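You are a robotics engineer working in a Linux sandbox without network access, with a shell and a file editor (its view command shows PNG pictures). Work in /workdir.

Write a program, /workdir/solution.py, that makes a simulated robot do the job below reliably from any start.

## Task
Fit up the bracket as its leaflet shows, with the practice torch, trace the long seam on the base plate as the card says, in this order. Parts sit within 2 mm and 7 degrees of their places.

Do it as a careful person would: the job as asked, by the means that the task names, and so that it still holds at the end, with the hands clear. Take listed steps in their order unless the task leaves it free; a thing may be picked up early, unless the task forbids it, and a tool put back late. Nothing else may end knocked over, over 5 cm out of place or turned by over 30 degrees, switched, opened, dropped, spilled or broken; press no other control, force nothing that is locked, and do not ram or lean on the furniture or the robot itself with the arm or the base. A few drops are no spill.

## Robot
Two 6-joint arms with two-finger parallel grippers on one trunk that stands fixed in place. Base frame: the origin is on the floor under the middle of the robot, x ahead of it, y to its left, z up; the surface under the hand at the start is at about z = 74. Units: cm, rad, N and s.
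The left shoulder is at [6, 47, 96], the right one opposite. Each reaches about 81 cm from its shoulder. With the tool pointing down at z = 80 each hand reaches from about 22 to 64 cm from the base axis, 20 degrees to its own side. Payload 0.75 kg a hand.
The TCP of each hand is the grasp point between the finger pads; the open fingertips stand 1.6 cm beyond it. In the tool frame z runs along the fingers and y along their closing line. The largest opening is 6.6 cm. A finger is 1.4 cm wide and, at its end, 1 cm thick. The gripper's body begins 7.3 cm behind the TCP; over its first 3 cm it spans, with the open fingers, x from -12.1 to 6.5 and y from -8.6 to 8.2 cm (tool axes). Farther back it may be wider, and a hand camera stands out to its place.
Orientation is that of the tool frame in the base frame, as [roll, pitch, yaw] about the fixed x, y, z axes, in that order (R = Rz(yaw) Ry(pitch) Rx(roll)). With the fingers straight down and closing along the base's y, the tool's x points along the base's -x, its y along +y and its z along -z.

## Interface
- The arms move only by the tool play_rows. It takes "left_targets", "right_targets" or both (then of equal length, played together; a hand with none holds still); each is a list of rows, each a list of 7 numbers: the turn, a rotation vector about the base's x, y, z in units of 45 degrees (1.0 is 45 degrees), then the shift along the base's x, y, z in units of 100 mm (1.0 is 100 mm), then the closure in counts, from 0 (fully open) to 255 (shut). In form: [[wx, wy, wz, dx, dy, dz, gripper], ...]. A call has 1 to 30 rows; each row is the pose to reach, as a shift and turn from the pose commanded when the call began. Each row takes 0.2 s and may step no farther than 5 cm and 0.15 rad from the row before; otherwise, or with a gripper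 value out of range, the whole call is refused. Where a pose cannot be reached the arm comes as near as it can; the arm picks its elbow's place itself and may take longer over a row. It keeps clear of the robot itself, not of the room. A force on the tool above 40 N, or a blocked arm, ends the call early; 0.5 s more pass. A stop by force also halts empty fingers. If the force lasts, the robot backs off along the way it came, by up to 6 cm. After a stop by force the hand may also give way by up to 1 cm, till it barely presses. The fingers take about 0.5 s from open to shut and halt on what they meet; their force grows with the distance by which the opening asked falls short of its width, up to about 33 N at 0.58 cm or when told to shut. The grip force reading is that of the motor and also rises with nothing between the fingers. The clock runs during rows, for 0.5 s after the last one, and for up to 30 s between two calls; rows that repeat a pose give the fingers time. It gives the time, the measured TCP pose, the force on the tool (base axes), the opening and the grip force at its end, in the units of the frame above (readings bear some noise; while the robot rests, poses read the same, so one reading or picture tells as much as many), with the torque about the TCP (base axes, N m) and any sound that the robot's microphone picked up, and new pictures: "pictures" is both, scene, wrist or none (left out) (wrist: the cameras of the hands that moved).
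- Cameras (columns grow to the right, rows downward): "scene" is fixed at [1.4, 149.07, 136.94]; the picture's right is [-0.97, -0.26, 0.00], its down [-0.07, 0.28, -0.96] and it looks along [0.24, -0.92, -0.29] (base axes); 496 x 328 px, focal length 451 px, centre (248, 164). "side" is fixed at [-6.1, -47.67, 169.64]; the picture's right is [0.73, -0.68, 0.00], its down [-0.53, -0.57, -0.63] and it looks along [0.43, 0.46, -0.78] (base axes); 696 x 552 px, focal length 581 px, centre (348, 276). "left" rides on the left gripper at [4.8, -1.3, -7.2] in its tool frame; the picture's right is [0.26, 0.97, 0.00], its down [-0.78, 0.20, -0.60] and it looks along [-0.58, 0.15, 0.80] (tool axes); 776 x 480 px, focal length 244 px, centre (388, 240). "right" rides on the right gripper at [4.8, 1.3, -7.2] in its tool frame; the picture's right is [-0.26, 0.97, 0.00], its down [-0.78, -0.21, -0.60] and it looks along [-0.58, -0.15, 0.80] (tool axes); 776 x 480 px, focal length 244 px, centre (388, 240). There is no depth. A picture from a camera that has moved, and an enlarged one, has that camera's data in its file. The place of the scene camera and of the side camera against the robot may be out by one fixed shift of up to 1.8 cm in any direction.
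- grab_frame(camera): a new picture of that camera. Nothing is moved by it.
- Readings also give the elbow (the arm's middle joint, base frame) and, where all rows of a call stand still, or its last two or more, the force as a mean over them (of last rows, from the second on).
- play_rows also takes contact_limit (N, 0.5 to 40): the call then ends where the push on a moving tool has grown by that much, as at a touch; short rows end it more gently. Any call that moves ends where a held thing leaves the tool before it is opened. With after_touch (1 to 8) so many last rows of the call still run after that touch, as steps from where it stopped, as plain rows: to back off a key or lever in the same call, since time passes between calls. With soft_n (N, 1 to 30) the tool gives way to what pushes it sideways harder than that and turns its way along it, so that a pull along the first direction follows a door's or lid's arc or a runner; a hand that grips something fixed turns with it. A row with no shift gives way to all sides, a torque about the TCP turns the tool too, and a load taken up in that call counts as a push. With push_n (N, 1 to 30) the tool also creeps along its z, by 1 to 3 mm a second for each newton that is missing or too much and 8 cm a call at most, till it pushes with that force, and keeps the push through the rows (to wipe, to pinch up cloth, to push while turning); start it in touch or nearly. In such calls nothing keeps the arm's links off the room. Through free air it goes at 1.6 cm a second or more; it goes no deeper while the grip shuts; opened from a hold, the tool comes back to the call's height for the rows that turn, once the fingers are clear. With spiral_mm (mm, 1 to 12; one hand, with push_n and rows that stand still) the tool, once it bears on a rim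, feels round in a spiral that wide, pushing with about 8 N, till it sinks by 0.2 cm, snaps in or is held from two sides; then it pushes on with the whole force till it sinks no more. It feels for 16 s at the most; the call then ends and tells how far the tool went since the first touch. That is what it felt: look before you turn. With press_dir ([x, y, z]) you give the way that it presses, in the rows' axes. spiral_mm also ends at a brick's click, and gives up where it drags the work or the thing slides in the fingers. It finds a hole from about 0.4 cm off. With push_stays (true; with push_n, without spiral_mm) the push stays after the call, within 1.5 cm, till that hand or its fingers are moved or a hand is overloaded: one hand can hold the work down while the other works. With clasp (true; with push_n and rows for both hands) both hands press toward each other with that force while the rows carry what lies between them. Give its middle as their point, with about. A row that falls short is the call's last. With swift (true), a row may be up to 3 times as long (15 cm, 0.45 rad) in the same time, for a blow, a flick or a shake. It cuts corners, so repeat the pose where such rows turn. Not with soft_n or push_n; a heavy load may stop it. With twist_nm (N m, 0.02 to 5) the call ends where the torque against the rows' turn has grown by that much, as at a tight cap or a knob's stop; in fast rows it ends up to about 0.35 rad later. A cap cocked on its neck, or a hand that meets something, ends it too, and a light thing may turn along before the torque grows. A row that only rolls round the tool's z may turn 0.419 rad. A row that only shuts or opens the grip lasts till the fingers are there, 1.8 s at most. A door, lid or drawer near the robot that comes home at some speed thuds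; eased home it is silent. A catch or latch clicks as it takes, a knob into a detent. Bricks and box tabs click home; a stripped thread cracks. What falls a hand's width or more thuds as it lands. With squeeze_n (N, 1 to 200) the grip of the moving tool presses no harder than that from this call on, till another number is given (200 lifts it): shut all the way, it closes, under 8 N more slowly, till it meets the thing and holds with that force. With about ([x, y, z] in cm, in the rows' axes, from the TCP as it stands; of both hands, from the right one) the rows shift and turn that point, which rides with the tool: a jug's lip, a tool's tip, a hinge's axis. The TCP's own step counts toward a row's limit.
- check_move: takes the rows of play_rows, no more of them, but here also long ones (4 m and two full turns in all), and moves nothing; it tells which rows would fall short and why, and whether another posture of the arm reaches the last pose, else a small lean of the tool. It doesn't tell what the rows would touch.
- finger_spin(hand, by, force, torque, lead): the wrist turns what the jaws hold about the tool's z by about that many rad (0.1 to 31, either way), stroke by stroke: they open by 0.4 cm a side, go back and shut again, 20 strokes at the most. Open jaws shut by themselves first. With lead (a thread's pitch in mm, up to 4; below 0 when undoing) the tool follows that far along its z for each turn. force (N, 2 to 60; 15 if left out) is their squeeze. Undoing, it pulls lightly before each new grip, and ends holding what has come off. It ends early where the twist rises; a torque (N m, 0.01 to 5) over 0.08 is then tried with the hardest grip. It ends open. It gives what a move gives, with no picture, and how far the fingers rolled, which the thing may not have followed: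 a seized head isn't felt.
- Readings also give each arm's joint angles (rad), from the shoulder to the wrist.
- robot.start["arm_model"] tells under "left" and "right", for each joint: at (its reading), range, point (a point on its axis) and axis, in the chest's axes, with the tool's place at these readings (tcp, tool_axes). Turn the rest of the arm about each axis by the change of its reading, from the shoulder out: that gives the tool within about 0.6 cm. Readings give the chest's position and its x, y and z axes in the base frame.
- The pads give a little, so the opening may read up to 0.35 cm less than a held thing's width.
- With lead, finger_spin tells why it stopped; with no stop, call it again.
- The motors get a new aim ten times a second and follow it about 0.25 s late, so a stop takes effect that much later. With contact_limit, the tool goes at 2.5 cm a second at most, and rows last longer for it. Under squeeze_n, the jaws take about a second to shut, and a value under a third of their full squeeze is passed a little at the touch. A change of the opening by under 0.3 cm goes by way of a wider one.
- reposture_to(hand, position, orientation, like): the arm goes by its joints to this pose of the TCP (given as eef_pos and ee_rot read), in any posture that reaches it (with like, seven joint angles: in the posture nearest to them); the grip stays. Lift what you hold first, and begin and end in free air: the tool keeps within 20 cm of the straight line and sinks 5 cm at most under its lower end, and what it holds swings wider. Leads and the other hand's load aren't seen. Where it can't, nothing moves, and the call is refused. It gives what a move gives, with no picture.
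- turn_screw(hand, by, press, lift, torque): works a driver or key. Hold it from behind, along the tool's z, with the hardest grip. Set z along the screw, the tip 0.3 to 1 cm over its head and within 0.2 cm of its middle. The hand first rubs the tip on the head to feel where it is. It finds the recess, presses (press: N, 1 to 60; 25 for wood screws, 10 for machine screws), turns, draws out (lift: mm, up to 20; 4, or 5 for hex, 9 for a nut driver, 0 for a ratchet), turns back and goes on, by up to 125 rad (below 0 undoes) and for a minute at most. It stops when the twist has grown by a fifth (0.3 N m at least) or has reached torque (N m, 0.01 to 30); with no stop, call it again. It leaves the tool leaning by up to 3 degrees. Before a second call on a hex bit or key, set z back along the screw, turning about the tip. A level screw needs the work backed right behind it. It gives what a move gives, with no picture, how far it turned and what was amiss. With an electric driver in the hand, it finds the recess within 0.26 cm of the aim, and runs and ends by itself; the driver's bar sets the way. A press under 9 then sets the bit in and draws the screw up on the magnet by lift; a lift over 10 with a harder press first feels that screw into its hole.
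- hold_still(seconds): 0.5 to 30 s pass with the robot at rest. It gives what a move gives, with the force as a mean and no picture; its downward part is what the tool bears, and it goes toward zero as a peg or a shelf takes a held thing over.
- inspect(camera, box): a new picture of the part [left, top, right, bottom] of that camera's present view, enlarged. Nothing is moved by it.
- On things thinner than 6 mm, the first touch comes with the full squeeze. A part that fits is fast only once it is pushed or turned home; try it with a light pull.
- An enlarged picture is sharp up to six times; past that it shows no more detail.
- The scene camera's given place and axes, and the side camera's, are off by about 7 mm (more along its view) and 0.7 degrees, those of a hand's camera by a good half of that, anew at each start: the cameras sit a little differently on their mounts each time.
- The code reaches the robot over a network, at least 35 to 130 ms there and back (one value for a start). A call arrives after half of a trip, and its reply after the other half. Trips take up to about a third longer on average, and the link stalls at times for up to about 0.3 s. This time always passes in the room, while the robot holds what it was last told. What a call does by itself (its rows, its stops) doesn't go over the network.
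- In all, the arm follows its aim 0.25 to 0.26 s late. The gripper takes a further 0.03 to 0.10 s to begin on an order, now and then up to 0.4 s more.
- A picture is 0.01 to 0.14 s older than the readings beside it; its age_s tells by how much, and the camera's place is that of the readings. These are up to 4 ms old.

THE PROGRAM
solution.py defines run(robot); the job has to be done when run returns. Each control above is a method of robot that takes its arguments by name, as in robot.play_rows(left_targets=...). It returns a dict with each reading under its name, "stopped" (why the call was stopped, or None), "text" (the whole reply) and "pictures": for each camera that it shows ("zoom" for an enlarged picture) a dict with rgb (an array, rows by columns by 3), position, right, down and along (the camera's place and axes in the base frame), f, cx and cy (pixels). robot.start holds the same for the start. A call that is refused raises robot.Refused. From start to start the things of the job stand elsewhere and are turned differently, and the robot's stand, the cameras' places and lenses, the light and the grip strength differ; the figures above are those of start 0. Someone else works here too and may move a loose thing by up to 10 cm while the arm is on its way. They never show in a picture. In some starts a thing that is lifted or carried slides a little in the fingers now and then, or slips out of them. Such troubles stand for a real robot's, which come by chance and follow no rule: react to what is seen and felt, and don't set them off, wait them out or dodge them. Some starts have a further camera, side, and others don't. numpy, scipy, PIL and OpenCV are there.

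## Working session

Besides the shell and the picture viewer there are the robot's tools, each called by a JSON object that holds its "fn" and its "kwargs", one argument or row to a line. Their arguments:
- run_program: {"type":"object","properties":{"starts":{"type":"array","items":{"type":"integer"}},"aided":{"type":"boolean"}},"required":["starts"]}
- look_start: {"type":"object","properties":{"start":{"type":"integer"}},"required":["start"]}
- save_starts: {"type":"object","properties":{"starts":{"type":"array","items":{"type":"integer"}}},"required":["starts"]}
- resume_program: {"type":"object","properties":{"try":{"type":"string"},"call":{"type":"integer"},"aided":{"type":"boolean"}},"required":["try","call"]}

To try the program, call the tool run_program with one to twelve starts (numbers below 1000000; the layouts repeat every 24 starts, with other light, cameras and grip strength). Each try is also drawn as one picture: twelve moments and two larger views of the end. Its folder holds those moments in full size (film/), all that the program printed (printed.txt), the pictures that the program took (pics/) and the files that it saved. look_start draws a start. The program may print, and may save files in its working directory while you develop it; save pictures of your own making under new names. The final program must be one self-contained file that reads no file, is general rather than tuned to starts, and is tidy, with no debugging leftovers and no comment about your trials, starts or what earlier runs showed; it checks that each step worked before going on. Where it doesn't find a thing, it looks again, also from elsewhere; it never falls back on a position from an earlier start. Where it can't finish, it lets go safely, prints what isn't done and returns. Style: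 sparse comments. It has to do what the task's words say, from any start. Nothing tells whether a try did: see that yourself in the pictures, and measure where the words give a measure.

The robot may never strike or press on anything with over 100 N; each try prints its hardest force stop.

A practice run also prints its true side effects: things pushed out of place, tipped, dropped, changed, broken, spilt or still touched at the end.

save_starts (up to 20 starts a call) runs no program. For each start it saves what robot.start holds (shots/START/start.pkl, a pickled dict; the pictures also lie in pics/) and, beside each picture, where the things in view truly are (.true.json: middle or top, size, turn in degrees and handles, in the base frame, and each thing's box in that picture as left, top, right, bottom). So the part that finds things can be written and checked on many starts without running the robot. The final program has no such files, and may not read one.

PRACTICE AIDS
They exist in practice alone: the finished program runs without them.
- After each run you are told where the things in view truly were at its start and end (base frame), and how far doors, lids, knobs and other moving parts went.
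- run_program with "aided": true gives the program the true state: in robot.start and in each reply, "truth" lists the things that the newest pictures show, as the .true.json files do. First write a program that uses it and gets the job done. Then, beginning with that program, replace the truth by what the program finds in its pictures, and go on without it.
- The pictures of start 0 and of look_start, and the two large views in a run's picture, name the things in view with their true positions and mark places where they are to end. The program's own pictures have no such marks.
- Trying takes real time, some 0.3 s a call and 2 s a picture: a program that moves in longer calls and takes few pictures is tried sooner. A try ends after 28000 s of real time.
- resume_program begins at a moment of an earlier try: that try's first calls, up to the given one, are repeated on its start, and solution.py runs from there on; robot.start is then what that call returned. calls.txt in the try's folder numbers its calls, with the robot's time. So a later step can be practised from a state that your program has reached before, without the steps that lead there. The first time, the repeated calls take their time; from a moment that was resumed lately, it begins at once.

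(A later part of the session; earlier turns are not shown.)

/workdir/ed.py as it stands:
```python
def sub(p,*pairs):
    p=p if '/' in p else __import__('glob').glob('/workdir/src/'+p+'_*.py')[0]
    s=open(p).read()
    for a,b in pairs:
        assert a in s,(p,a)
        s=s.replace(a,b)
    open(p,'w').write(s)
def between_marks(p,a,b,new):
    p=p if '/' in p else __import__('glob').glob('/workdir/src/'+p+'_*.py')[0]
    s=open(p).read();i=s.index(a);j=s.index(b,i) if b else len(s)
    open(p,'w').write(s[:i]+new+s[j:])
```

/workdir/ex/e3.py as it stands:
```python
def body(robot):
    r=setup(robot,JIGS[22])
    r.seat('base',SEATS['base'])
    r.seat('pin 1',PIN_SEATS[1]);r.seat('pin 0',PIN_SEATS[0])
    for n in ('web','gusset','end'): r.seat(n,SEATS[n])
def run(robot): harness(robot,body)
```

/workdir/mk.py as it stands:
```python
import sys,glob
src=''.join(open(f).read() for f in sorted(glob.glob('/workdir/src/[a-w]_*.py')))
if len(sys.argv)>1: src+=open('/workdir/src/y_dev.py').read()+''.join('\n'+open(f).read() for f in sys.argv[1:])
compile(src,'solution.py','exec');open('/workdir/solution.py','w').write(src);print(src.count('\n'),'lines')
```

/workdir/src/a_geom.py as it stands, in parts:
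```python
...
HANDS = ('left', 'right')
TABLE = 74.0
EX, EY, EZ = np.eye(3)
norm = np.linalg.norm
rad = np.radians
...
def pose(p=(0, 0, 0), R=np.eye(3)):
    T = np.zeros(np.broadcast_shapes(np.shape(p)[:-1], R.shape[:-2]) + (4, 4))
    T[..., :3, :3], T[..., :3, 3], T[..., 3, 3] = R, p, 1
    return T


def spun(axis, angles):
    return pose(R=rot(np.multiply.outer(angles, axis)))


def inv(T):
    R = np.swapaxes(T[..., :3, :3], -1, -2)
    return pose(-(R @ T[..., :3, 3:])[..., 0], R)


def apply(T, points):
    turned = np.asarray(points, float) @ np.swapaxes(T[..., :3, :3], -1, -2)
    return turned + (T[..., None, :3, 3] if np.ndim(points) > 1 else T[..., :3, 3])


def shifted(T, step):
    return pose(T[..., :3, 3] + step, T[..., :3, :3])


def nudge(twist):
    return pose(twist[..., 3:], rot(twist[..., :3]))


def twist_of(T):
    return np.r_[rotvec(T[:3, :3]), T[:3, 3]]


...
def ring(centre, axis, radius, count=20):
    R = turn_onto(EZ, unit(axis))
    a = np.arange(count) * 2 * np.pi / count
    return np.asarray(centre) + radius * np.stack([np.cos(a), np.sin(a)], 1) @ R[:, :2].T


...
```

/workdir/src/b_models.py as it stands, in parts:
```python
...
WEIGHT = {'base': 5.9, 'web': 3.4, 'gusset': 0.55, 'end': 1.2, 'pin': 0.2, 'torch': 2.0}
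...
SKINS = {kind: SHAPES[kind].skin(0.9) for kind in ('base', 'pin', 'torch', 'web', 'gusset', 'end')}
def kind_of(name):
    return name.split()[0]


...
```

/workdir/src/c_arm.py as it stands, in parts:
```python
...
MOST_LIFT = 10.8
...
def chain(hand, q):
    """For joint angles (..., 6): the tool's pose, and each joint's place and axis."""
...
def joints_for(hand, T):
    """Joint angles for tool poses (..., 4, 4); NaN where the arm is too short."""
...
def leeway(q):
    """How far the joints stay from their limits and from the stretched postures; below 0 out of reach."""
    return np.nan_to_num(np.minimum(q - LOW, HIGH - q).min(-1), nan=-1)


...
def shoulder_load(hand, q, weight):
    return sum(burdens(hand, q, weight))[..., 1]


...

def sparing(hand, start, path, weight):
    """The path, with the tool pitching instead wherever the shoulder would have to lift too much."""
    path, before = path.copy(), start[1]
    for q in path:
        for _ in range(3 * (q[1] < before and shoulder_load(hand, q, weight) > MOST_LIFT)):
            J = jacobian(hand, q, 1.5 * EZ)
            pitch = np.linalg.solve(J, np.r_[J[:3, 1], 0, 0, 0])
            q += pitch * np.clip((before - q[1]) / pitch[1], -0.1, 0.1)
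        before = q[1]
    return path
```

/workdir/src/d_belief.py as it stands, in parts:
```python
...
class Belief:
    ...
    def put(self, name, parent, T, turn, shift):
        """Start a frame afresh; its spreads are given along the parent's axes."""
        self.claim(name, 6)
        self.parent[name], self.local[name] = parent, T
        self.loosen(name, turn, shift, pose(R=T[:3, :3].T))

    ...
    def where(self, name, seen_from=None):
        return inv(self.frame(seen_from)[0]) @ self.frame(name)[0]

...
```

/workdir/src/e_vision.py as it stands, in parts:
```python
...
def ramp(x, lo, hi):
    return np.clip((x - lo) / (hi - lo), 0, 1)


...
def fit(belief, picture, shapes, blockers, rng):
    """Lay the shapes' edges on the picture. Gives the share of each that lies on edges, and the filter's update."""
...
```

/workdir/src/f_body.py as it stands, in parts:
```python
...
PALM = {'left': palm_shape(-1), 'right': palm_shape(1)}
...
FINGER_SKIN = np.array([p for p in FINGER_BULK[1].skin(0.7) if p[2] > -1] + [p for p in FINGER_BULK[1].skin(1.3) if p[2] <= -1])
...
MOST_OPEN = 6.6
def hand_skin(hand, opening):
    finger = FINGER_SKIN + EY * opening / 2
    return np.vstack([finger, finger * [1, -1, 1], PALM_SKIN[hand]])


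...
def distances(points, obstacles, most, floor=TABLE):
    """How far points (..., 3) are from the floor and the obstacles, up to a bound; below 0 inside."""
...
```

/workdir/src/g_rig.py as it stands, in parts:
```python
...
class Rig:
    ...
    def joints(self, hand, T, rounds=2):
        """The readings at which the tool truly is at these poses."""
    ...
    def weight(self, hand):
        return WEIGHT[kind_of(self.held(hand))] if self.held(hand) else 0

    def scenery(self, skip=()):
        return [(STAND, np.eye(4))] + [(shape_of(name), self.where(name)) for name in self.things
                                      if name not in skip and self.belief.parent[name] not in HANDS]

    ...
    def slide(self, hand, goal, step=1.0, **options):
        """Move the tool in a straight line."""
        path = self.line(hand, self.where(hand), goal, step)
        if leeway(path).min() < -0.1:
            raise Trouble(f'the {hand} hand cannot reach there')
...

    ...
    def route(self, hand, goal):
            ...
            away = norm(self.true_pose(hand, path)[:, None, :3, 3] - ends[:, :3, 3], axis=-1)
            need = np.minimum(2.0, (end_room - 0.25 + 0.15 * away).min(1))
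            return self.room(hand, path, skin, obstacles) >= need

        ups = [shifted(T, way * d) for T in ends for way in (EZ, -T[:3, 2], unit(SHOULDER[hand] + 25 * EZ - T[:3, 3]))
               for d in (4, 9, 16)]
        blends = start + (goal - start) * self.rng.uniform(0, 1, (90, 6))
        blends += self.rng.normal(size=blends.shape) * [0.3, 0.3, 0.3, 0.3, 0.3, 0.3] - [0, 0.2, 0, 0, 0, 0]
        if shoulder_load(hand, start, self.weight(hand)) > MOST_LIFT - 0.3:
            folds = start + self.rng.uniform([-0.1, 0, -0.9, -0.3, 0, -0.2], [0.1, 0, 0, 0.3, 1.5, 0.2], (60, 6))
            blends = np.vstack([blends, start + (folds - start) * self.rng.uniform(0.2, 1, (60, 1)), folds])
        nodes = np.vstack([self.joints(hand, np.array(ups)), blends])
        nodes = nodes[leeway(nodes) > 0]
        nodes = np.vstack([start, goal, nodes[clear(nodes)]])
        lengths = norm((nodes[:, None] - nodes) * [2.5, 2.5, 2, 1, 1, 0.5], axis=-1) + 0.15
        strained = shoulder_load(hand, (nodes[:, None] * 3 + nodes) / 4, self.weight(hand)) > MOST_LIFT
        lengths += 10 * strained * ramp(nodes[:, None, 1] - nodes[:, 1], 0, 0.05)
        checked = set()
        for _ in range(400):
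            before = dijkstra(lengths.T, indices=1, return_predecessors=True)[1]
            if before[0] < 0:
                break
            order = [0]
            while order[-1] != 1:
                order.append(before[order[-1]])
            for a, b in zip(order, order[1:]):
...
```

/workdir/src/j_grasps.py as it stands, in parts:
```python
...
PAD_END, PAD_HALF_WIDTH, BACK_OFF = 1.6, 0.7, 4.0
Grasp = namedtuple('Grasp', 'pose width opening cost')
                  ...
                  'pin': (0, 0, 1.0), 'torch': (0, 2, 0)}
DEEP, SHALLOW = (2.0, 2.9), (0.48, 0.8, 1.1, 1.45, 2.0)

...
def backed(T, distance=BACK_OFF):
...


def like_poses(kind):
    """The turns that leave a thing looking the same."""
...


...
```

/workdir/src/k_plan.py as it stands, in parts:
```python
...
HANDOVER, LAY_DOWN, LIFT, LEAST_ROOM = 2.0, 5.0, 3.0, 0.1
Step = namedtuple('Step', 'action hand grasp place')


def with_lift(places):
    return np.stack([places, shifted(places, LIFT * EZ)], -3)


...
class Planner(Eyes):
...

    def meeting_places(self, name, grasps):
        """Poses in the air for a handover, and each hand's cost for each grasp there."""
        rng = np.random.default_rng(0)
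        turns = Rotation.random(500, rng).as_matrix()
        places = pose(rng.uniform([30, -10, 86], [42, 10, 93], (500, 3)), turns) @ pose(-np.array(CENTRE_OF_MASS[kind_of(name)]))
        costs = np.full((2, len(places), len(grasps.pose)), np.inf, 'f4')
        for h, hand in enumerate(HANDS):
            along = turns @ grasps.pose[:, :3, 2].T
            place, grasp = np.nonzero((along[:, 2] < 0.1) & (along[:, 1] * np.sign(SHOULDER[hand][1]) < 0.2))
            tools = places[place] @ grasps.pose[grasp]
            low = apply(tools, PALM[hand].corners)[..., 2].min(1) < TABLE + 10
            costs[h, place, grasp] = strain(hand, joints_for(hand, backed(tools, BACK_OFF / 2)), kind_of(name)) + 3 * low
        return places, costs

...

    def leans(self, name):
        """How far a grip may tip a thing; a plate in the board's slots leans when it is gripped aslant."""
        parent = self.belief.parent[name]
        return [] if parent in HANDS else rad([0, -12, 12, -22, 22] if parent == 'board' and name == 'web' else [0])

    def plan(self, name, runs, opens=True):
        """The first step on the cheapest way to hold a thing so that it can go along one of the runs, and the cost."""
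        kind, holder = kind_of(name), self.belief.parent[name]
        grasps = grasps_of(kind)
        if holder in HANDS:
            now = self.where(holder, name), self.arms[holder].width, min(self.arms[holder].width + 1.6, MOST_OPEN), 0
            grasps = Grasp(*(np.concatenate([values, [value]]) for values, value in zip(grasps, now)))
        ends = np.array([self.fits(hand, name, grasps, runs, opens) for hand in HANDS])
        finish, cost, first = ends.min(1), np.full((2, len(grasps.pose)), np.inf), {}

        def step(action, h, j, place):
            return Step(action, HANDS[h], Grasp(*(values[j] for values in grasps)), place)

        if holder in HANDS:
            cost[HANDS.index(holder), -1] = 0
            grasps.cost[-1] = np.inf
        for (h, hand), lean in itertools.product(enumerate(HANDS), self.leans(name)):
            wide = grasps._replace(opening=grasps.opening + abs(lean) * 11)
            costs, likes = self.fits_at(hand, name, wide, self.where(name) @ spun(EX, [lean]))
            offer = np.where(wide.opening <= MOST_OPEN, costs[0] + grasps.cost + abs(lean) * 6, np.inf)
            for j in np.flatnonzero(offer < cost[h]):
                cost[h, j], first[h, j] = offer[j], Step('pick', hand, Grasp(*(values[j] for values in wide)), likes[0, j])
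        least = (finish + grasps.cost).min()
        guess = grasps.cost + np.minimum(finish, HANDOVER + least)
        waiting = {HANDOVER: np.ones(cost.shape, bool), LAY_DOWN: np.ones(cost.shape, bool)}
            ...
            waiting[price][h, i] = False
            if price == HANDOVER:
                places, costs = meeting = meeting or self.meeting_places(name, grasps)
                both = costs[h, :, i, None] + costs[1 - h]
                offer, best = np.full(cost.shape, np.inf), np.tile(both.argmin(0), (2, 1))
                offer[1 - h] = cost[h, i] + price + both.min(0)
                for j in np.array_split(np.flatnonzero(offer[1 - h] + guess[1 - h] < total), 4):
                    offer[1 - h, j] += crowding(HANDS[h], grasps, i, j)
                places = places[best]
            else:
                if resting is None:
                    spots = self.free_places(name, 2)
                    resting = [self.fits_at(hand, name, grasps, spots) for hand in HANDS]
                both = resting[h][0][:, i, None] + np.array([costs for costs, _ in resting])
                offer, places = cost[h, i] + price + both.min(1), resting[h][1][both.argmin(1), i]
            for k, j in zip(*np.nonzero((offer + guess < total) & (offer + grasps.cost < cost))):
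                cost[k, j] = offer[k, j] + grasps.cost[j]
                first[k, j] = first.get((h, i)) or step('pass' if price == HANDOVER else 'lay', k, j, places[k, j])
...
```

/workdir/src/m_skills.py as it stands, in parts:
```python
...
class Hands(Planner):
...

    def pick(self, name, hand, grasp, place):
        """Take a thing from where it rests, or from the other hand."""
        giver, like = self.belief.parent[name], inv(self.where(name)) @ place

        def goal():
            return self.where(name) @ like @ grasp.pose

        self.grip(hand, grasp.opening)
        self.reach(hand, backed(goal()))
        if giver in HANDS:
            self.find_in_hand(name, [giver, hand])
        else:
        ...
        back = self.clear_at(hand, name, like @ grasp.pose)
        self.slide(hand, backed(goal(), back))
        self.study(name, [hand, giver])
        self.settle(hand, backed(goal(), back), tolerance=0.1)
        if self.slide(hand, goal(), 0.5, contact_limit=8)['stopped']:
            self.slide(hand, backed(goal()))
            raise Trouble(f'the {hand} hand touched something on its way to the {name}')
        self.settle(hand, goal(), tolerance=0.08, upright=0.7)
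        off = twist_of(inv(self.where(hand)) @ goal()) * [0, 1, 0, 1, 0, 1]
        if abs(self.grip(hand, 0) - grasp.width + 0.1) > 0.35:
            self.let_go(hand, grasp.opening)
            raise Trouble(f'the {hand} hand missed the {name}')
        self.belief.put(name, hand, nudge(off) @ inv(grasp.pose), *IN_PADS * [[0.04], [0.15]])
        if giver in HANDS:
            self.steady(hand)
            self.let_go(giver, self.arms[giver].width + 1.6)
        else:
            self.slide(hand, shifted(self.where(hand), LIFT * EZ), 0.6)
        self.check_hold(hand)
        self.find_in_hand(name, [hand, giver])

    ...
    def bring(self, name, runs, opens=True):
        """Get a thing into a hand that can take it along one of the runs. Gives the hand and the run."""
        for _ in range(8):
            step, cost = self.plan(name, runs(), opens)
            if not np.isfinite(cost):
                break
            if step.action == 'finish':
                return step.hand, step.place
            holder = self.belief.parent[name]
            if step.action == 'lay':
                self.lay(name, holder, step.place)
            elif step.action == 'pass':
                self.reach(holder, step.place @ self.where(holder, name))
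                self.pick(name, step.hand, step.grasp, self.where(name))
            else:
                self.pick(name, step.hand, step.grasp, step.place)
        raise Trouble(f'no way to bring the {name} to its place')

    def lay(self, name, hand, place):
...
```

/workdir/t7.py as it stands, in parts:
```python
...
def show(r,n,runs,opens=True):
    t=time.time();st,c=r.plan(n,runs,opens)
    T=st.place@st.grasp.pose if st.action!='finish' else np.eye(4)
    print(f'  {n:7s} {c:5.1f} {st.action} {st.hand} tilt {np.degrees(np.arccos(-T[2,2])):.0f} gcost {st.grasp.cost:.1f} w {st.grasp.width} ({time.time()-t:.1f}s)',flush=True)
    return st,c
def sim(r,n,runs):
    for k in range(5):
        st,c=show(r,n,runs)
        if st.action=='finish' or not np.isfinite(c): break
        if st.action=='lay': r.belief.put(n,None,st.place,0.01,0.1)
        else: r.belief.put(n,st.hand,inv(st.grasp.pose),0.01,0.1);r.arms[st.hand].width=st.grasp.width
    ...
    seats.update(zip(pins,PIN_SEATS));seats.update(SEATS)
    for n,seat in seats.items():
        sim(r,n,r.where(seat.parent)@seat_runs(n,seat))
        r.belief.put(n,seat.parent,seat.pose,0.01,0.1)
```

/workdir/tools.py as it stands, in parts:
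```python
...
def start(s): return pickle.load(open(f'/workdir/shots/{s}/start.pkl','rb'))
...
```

```bash
cd /workdir && python3 - <<'E'
from ed import *
between_marks('c','def sparing',None,'''def sparing(hand, start, path, weight):
    """The path, with the tool pitching instead wherever the shoulder would have to lift too much."""
    path, before, angles = path.copy(), start[1], np.linspace(-0.4, 0.4, 321)
    for q in path:
        if q[1] < before and shoulder_load(hand, q, weight) > MOST_LIFT + 0.3:
            T, _, axes = chain(hand, q)
            options = joints_for(hand, T @ pose(1.5 * EZ) @ spun(axes[1] @ T[:3, :3], angles) @ pose(-1.5 * EZ))
            cost = abs(options - q).max(1) + 40 * (before - options[:, 1]).clip(0)
            q[:] = options[np.where(leeway(options) > -0.1, cost, np.inf).argmin()] if leeway(q) > -0.1 else q
        before = q[1]
    return path
''')
sub('g',("""        strained = shoulder_load(hand, (nodes[:, None] * 3 + nodes) / 4, self.weight(hand)) > MOST_LIFT
        lengths += 10 * strained * ramp(nodes[:, None, 1] - nodes[:, 1], 0, 0.05)
""","""        loads = [shoulder_load(hand, nodes[:, None] * (1 - s) + nodes * s, self.weight(hand)) for s in (0, 0.5, 1)]
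        lengths += 12 * (np.max(loads, 0) - MOST_LIFT).clip(0) * ramp(nodes[:, None, 1] - nodes[:, 1], 0, 0.03)
"""),
("""        if shoulder_load(hand, start, self.weight(hand)) > MOST_LIFT - 0.3:
            folds = start + self.rng.uniform([-0.1, 0, -0.9, -0.3, 0, -0.2], [0.1, 0, 0, 0.3, 1.5, 0.2], (60, 6))
            blends = np.vstack([blends, start + (folds - start) * self.rng.uniform(0.2, 1, (60, 1)), folds])
""","""        if shoulder_load(hand, start, self.weight(hand)) > MOST_LIFT:
            folds = self.rng.uniform([-0.1, 0, -0.8, -0.8, -0.4, -0.3], [0.1, 0, 0.1, 0.8, 1.8, 0.3], (150, 6))
            folds = start + folds * self.rng.uniform(0.1, 1, (150, 1)) ** 0.5
            blends = np.vstack([blends, folds, folds[:40] - [0, 0.3, -0.2, 0, 0, 0]])
"""))
between_marks('k',"def with_lift","    def meeting_places",'''def with_lift(places, drag=np.zeros(3)):
    return np.stack([places, shifted(places, drag + LIFT * EZ)], -3)


def strain(hand, q, kind, lifts=True):
    """The cost of postures near the joints' limits, or near what the shoulder can lift."""
    cost, ok = np.full(len(q), np.inf), leeway(q) > 0.04
    excess = (shoulder_load(hand, q[ok], WEIGHT[kind]) - MOST_LIFT + 0.6).clip(0)
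    cost[ok] = 2 * ramp(leeway(q[ok]), 0.45, 0.04) ** 2 + (2.5 * excess ** 2 if lifts else 0.6 * excess)
    return cost


def squeeze(room):
    return np.where(room > LEAST_ROOM, 1.5 * ramp(room, 0.65, LEAST_ROOM) ** 2, np.inf)


class Planner(Eyes):
    def fits(self, hand, name, grasps, runs, opens=True, lifts=False):
        """The cost of each grasp on each run of places (runs, stations, 4, 4); infinite where it does not fit."""
        run, grasp = np.indices((len(runs), len(grasps.pose))).reshape(2, -1)
        stations = [(0, BACK_OFF)] * opens + [(k, 0) for k in range(runs.shape[1])]
        postures, cost = np.zeros((len(run), 0, 6)), np.zeros(len(run))
        for k, back in stations:
            tools = runs[run, k] @ backed(grasps.pose[grasp], back)
            q = np.full((len(run), 6), np.nan)
            high = apply(tools, PALM[hand].corners[:16])[..., 2].min(1) > TABLE + 0.5
            q[high] = self.joints(hand, tools[high], 1)
            postures = np.concatenate([postures, q[:, None]], 1)
            cost = np.maximum(cost, strain(hand, q, kind_of(name), lifts and k > 0))
            keep = np.isfinite(cost) & (abs(q - postures[:, -2:][:, 0]).max(1) < 1.2)
            run, grasp, postures, cost = run[keep], grasp[keep], postures[keep], cost[keep]
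        obstacles, room = self.scenery([name]), np.ones(len(run))
        for (k, back), q in zip(stations, np.swapaxes(postures, 0, 1)):
            openings = (grasps.opening if opens and k == 0 else grasps.width)[grasp]
            for opening in np.unique(openings):
                some = (openings == opening) & (room > LEAST_ROOM)
                room[some] = np.minimum(room[some], self.room(hand, q[some], hand_skin(hand, opening), obstacles, 1))
        costs = np.full((len(runs), len(grasps.pose)), np.inf)
        costs[run, grasp] = cost + squeeze(room)
        return costs

    def fits_at(self, hand, name, grasps, places, drag=np.zeros(3)):
        """The same for picking up or laying down at each place; also gives the runs of the best of its like poses."""
        runs = with_lift(places[:, None] @ like_poses(kind_of(name)), drag)
        costs = self.fits(hand, name, grasps, runs.reshape(-1, 2, 4, 4), lifts=True).reshape(runs.shape[:2] + (-1,))
        return costs.min(1), runs[np.arange(len(places))[:, None], costs.argmin(1)]

''')
between_marks('k',"    def leans(","    def plan(",'''    def liftings(self, name):
        """Ways to take a thing up, as a lean and a drag: the web tips in its slots, the base plate may be drawn nearer."""
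        parent = self.belief.parent[name]
        if parent in HANDS:
            return []
        if name == 'web' and parent == 'board':
            return [(lean, np.zeros(3)) for lean in rad([0, -12, 12, -22, 22])]
        drags = np.vstack([ring([0, 0, 0], EZ, length, 12) for length in (4, 8)]) if name == 'base' and not parent else []
        points, obstacles = apply(self.where(name), SKINS[kind_of(name)]), self.scenery([name])
        return [(0, np.zeros(3))] + [(0, drag) for drag in drags if (points + drag)[:, 0].mean() > 28
                                     and distances(points + drag, obstacles, 1, 0).min() > 0.5]

''')
between_marks('k',"        for (h, hand), lean in","        least =","""        for (h, hand), (lean, drag) in itertools.product(enumerate(HANDS), self.liftings(name)):
            wide = grasps._replace(opening=grasps.opening + abs(lean) * 11)
            costs, lifts = self.fits_at(hand, name, wide, self.where(name) @ spun(EX, [lean]), drag)
            offer = np.where(wide.opening <= MOST_OPEN, costs[0] + grasps.cost + abs(lean) * 5 + norm(drag) ** 0.5 / 2, np.inf)
            for j in np.flatnonzero(offer < cost[h]):
                cost[h, j], first[h, j] = offer[j], Step('pick', hand, Grasp(*(values[j] for values in wide)), lifts[0, j])
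""")
sub('k',("'action hand grasp place'","'action hand grasp run'"),
("                places = places[best]\n","                places = places[best][:, :, None]\n"))
sub('m',("def pick(self, name, hand, grasp, place):","def pick(self, name, hand, grasp, run):"),
("inv(self.where(name)) @ place\n","inv(self.where(name)) @ run[0]\n"),
("""        self.belief.put(name, hand, nudge(off)""","""        drag = (run[-1] - run[0])[:3, 3] * [1, 1, 0]
        if norm(drag) > 1:
            self.slide(hand, shifted(self.where(hand), drag + 0.3 * EZ), 0.5)
        self.belief.put(name, hand, nudge(off)"""),
("return step.hand, step.place","return step.hand, step.run"),
("self.lay(name, holder, step.place)","self.lay(name, holder, step.run[0])"),
("step.place @ self.where(holder","step.run[0] @ self.where(holder"),
("step.grasp, self.where(name))","step.grasp, [self.where(name)])"),
("step.grasp, step.place)","step.grasp, step.run)"))
sub('/workdir/t7.py',("T=st.place@st.grasp.pose if st.action!='finish' else np.eye(4)","T=st.run[0]@st.grasp.pose;ld=shoulder_load(st.hand,r.joints(st.hand,st.run[-1]@st.grasp.pose),WEIGHT[kind_of(n)])"),
("gcost {st","load {ld:.1f} gcost {st"),("st.place,","st.run[0],"),
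("    for n,seat in seats.items():\n        sim(","    for n,seat in seats.items():\n        if n.split()[0] in os.environ.get('ONLY',n): sim("))
E
ONLY="base web" python3 t7.py 22 1 14 18 16 20 9 0 5 13 15 19
```

```text
layout 22
  base      7.1 pick left tilt 45 load 8.1 gcost 1.8 w 5.8 (5.9s)
  base      4.7 pass right tilt 58 load 10.0 gcost 2.4 w 5.8 (3.5s)
  base      0.3 finish right tilt 45 load 10.6 gcost inf w 5.8 (0.1s)
  web       5.7 pick left tilt 45 load 10.5 gcost 1.7 w 0.5 (2.7s)
  web       3.4 pass right tilt 12 load 10.1 gcost 1.4 w 0.5 (0.7s)
  web       0.0 finish right tilt 30 load 9.8 gcost inf w 0.5 (0.1s)
layout 1
  base      8.0 pick left tilt 45 load 10.5 gcost 1.8 w 5.8 (2.5s)
  base      5.3 pass right tilt 58 load 10.0 gcost 2.4 w 5.8 (4.0s)
  base      0.8 finish right tilt 45 load 11.2 gcost inf w 5.8 (0.1s)
  web      10.2 pick left tilt 49 load 11.1 gcost 2.4 w 0.5 (1.0s)
  web       3.5 pass right tilt 44 load 9.2 gcost 1.4 w 0.5 (1.2s)
  web       0.1 finish right tilt 30 load 10.3 gcost inf w 0.5 (0.1s)
layout 14
  base     16.5 pick left tilt 30 load 10.7 gcost 4.7 w 5.8 (3.0s)
  base      8.2 pass right tilt 58 load 10.1 gcost 2.4 w 5.8 (1.2s)
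  base      3.6 finish right tilt 45 load 13.1 gcost inf w 5.8 (0.0s)
  web       7.6 pick left tilt 15 load 10.3 gcost 1.2 w 0.5 (2.3s)
  web       6.2 pass right tilt 29 load 8.3 gcost 2.4 w 0.5 (1.2s)
  web       1.8 finish right tilt 45 load 11.4 gcost inf w 0.5 (0.0s)
layout 18
  base      4.9 pick left tilt 45 load 8.7 gcost 1.8 w 5.8 (0.2s)
  base      3.0 finish left tilt 45 load 12.9 gcost inf w 5.8 (0.1s)
  web       6.2 pick left tilt 37 load 10.6 gcost 2.1 w 0.5 (0.2s)
  web       1.5 finish left tilt 30 load 11.4 gcost inf w 0.5 (0.1s)
layout 16
  base      7.9 pick left tilt 45 load 9.8 gcost 1.8 w 5.8 (5.5s)
  base      5.5 pass right tilt 58 load 10.0 gcost 2.4 w 5.8 (3.3s)
  base      1.0 finish right tilt 45 load 11.4 gcost inf w 5.8 (0.2s)
  web       8.5 pick left tilt 49 load 10.6 gcost 2.4 w 0.5 (1.2s)
  web       3.7 pass right tilt 44 load 9.2 gcost 1.4 w 0.5 (2.1s)
  web       0.3 finish right tilt 30 load 10.4 gcost inf w 0.5 (0.1s)
layout 20
  base      8.3 pick left tilt 45 load 9.7 gcost 1.8 w 5.8 (5.0s)
  base      5.9 pass right tilt 58 load 10.0 gcost 2.4 w 5.8 (3.1s)
  base      1.5 finish right tilt 45 load 11.7 gcost inf w 5.8 (0.1s)
  web       7.9 pick right tilt 49 load 11.3 gcost 2.4 w 0.5 (0.4s)
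  web       0.4 finish right tilt 45 load 10.4 gcost inf w 0.5 (0.1s)
layout 9
  base      8.3 pick left tilt 45 load 9.2 gcost 1.8 w 5.8 (3.3s)
  base      5.9 pass right tilt 58 load 10.0 gcost 2.4 w 5.8 (2.9s)
  base      1.5 finish right tilt 45 load 11.8 gcost inf w 5.8 (0.1s)
  web       8.4 pick left tilt 49 load 10.6 gcost 1.7 w 0.5 (1.1s)
  web       4.2 pass right tilt 12 load 10.1 gcost 1.4 w 0.5 (2.1s)
  web       0.8 finish right tilt 30 load 11.0 gcost inf w 0.5 (0.1s)
layout 0
  base      6.9 pick right tilt 30 load 10.6 gcost 4.7 w 5.8 (1.1s)
  base      0.5 finish right tilt 30 load 10.9 gcost inf w 5.8 (0.1s)
  web       5.6 pick left tilt 30 load 10.2 gcost 1.3 w 0.5 (3.6s)
  web       4.1 pass right tilt 44 load 8.6 gcost 2.1 w 0.5 (1.1s)
  web       0.0 finish right tilt 30 load 9.5 gcost inf w 0.5 (0.1s)
layout 5
  base     19.5 pick right tilt 30 load 10.9 gcost 4.6 w 5.8 (8.7s)
  base      9.8 pass left tilt 51 load 10.0 gcost 2.7 w 5.8 (6.6s)
  base      5.2 pass right tilt 70 load 8.8 gcost 1.9 w 5.8 (6.0s)
  base      1.1 finish right tilt 30 load 11.5 gcost inf w 5.8 (0.1s)
  web       5.9 pick left tilt 45 load 10.6 gcost 1.7 w 0.5 (2.3s)
  web       3.5 pass right tilt 12 load 10.1 gcost 1.4 w 0.5 (1.1s)
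  web       0.1 finish right tilt 30 load 10.3 gcost inf w 0.5 (0.1s)
layout 13
  base      6.4 pick right tilt 30 load 9.0 gcost 4.7 w 5.8 (2.4s)
  base      0.4 finish right tilt 30 load 10.7 gcost inf w 5.8 (0.1s)
  web       5.4 pick left tilt 30 load 10.4 gcost 1.4 w 0.5 (3.1s)
  web       3.7 pass right tilt 48 load 10.0 gcost 1.7 w 0.5 (1.3s)
  web       0.0 finish right tilt 45 load 9.4 gcost inf w 0.5 (0.1s)
layout 15
  base     17.7 pick right tilt 30 load 10.2 gcost 4.6 w 5.8 (10.1s)
  base      9.9 pass left tilt 51 load 10.0 gcost 2.7 w 5.8 (9.0s)
  base      5.2 pass right tilt 70 load 8.8 gcost 1.9 w 5.8 (4.7s)
  base      1.2 finish right tilt 30 load 11.7 gcost inf w 5.8 (0.1s)
  web       4.4 pick left tilt 45 load 9.7 gcost 2.4 w 0.5 (0.5s)
  web       2.0 finish left tilt 45 load 11.6 gcost inf w 0.5 (0.1s)
layout 19
  base      7.2 pick right tilt 30 load 8.7 gcost 4.7 w 5.8 (0.5s)
  base      0.9 finish right tilt 30 load 11.5 gcost inf w 5.8 (0.1s)
  web       6.5 pick left tilt 60 load 10.7 gcost 1.8 w 0.5 (3.5s)
  web       3.6 pass right tilt 28 load 8.5 gcost 1.4 w 0.5 (1.4s)
  web       0.2 finish right tilt 30 load 10.4 gcost inf w 0.5 (0.1s)
```

```bash
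cd /workdir && python3 - <<'E'
from ed import *
sub('j',("(0.48, 0.8, 1.1, 1.45, 2.0)","(0.42, 0.8, 1.1, 1.45, 2.0)"))
sub('m',("""        off = twist_of(""","""        if apply(goal(), FINGER_SKIN)[:, 2].min() < TABLE + 0.25:
            self.slide(hand, shifted(self.where(hand), -0.2 * EZ), 0.1)
        off = twist_of("""))
E
ONLY="base" python3 t7.py 14 0 5 15; python3 mk.py ex/e2.py ex/e3.py
```

```text
layout 14
  base     16.9 pick left tilt 15 load 10.7 gcost 5.0 w 5.8 (10.2s)
  base      8.3 pass right tilt 58 load 10.1 gcost 2.4 w 5.8 (6.0s)
  base      3.6 finish right tilt 45 load 13.1 gcost inf w 5.8 (0.0s)
layout 0
  base      6.2 pick right tilt 15 load 10.7 gcost 3.6 w 5.8 (1.2s)
  base      0.7 finish right tilt 15 load 11.2 gcost inf w 5.8 (0.1s)
layout 5
  base      6.1 pick right tilt 0 load 10.2 gcost 3.0 w 5.8 (0.8s)
  base      1.7 finish right tilt 0 load 12.2 gcost inf w 5.8 (0.1s)
layout 15
  base      8.7 pick right tilt 0 load 10.6 gcost 3.0 w 5.8 (1.0s)
  base      2.5 finish right tilt 0 load 12.5 gcost inf w 5.8 (0.1s)
1685 lines
```

{"fn": "run_program", "kwargs": {
  "starts": [22],
  "aided": true
}}

```text
start 22: the program ran to its end; ended at 1451 s after 858 calls; force stops 0; side effects: none; picture: runs/018_start22/film.png
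truly, at the start (base frame, cm): base plate middle [32.3, 12.1, 76.7], turned -96.0 degrees; web plate middle [53.6, 9.8, 77.9], turned -96.0 degrees; small gusset middle [43.6, 14.1, 77.5], turned -6.0 degrees; end plate middle [43.3, 7.7, 78.2], turned -6.0 degrees; red lock pin middle [47.9, 3.8, 77.4], turned 18.0 degrees; red lock pin middle [62.3, 17.7, 76.2], turned -176.0 degrees; practice torch middle [36.4, -21.9, 75.5], turned 152.0 degrees; cream parts board middle [41.7, 11.0, 75.7], turned -96.0 degrees; torch run card middle [70.7, -40.8, 87.3], turned -90.0 degrees
truly, at the end (base frame, cm): base plate middle [51.7, -20.5, 77.5], turned -89.0 degrees; web plate middle [59.1, -17.2, 75.0], turned -97.0 degrees; small gusset middle [61.0, -12.6, 76.8], turned 175.0 degrees; end plate middle [50.8, -21.7, 78.1], turned 1.0 degrees; red lock pin middle [65.4, -20.1, 74.9], turned -48.0 degrees; red lock pin middle [46.0, -3.6, 74.9], turned -54.0 degrees; practice torch middle [36.4, -21.9, 75.5], turned 152.0 degrees; torch run card middle [70.7, -40.8, 87.3], turned -90.0 degrees; cream parts board middle [41.3, 11.1, 75.7], turned -96.0 degrees; leaflet middle [77.8, 1.7, 87.3], turned -93.0 degrees; teal mailer left inner wall middle [38.6, -68.4, 74.1], turned to -0.0 degrees (shut 90.0, open 0.0)
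truly, parts that move: teal mailer left inner wall turns from 90 (shut) to 0 (open) degrees: -0 at the start, -0 to -0 on the way, -0 at the end
```

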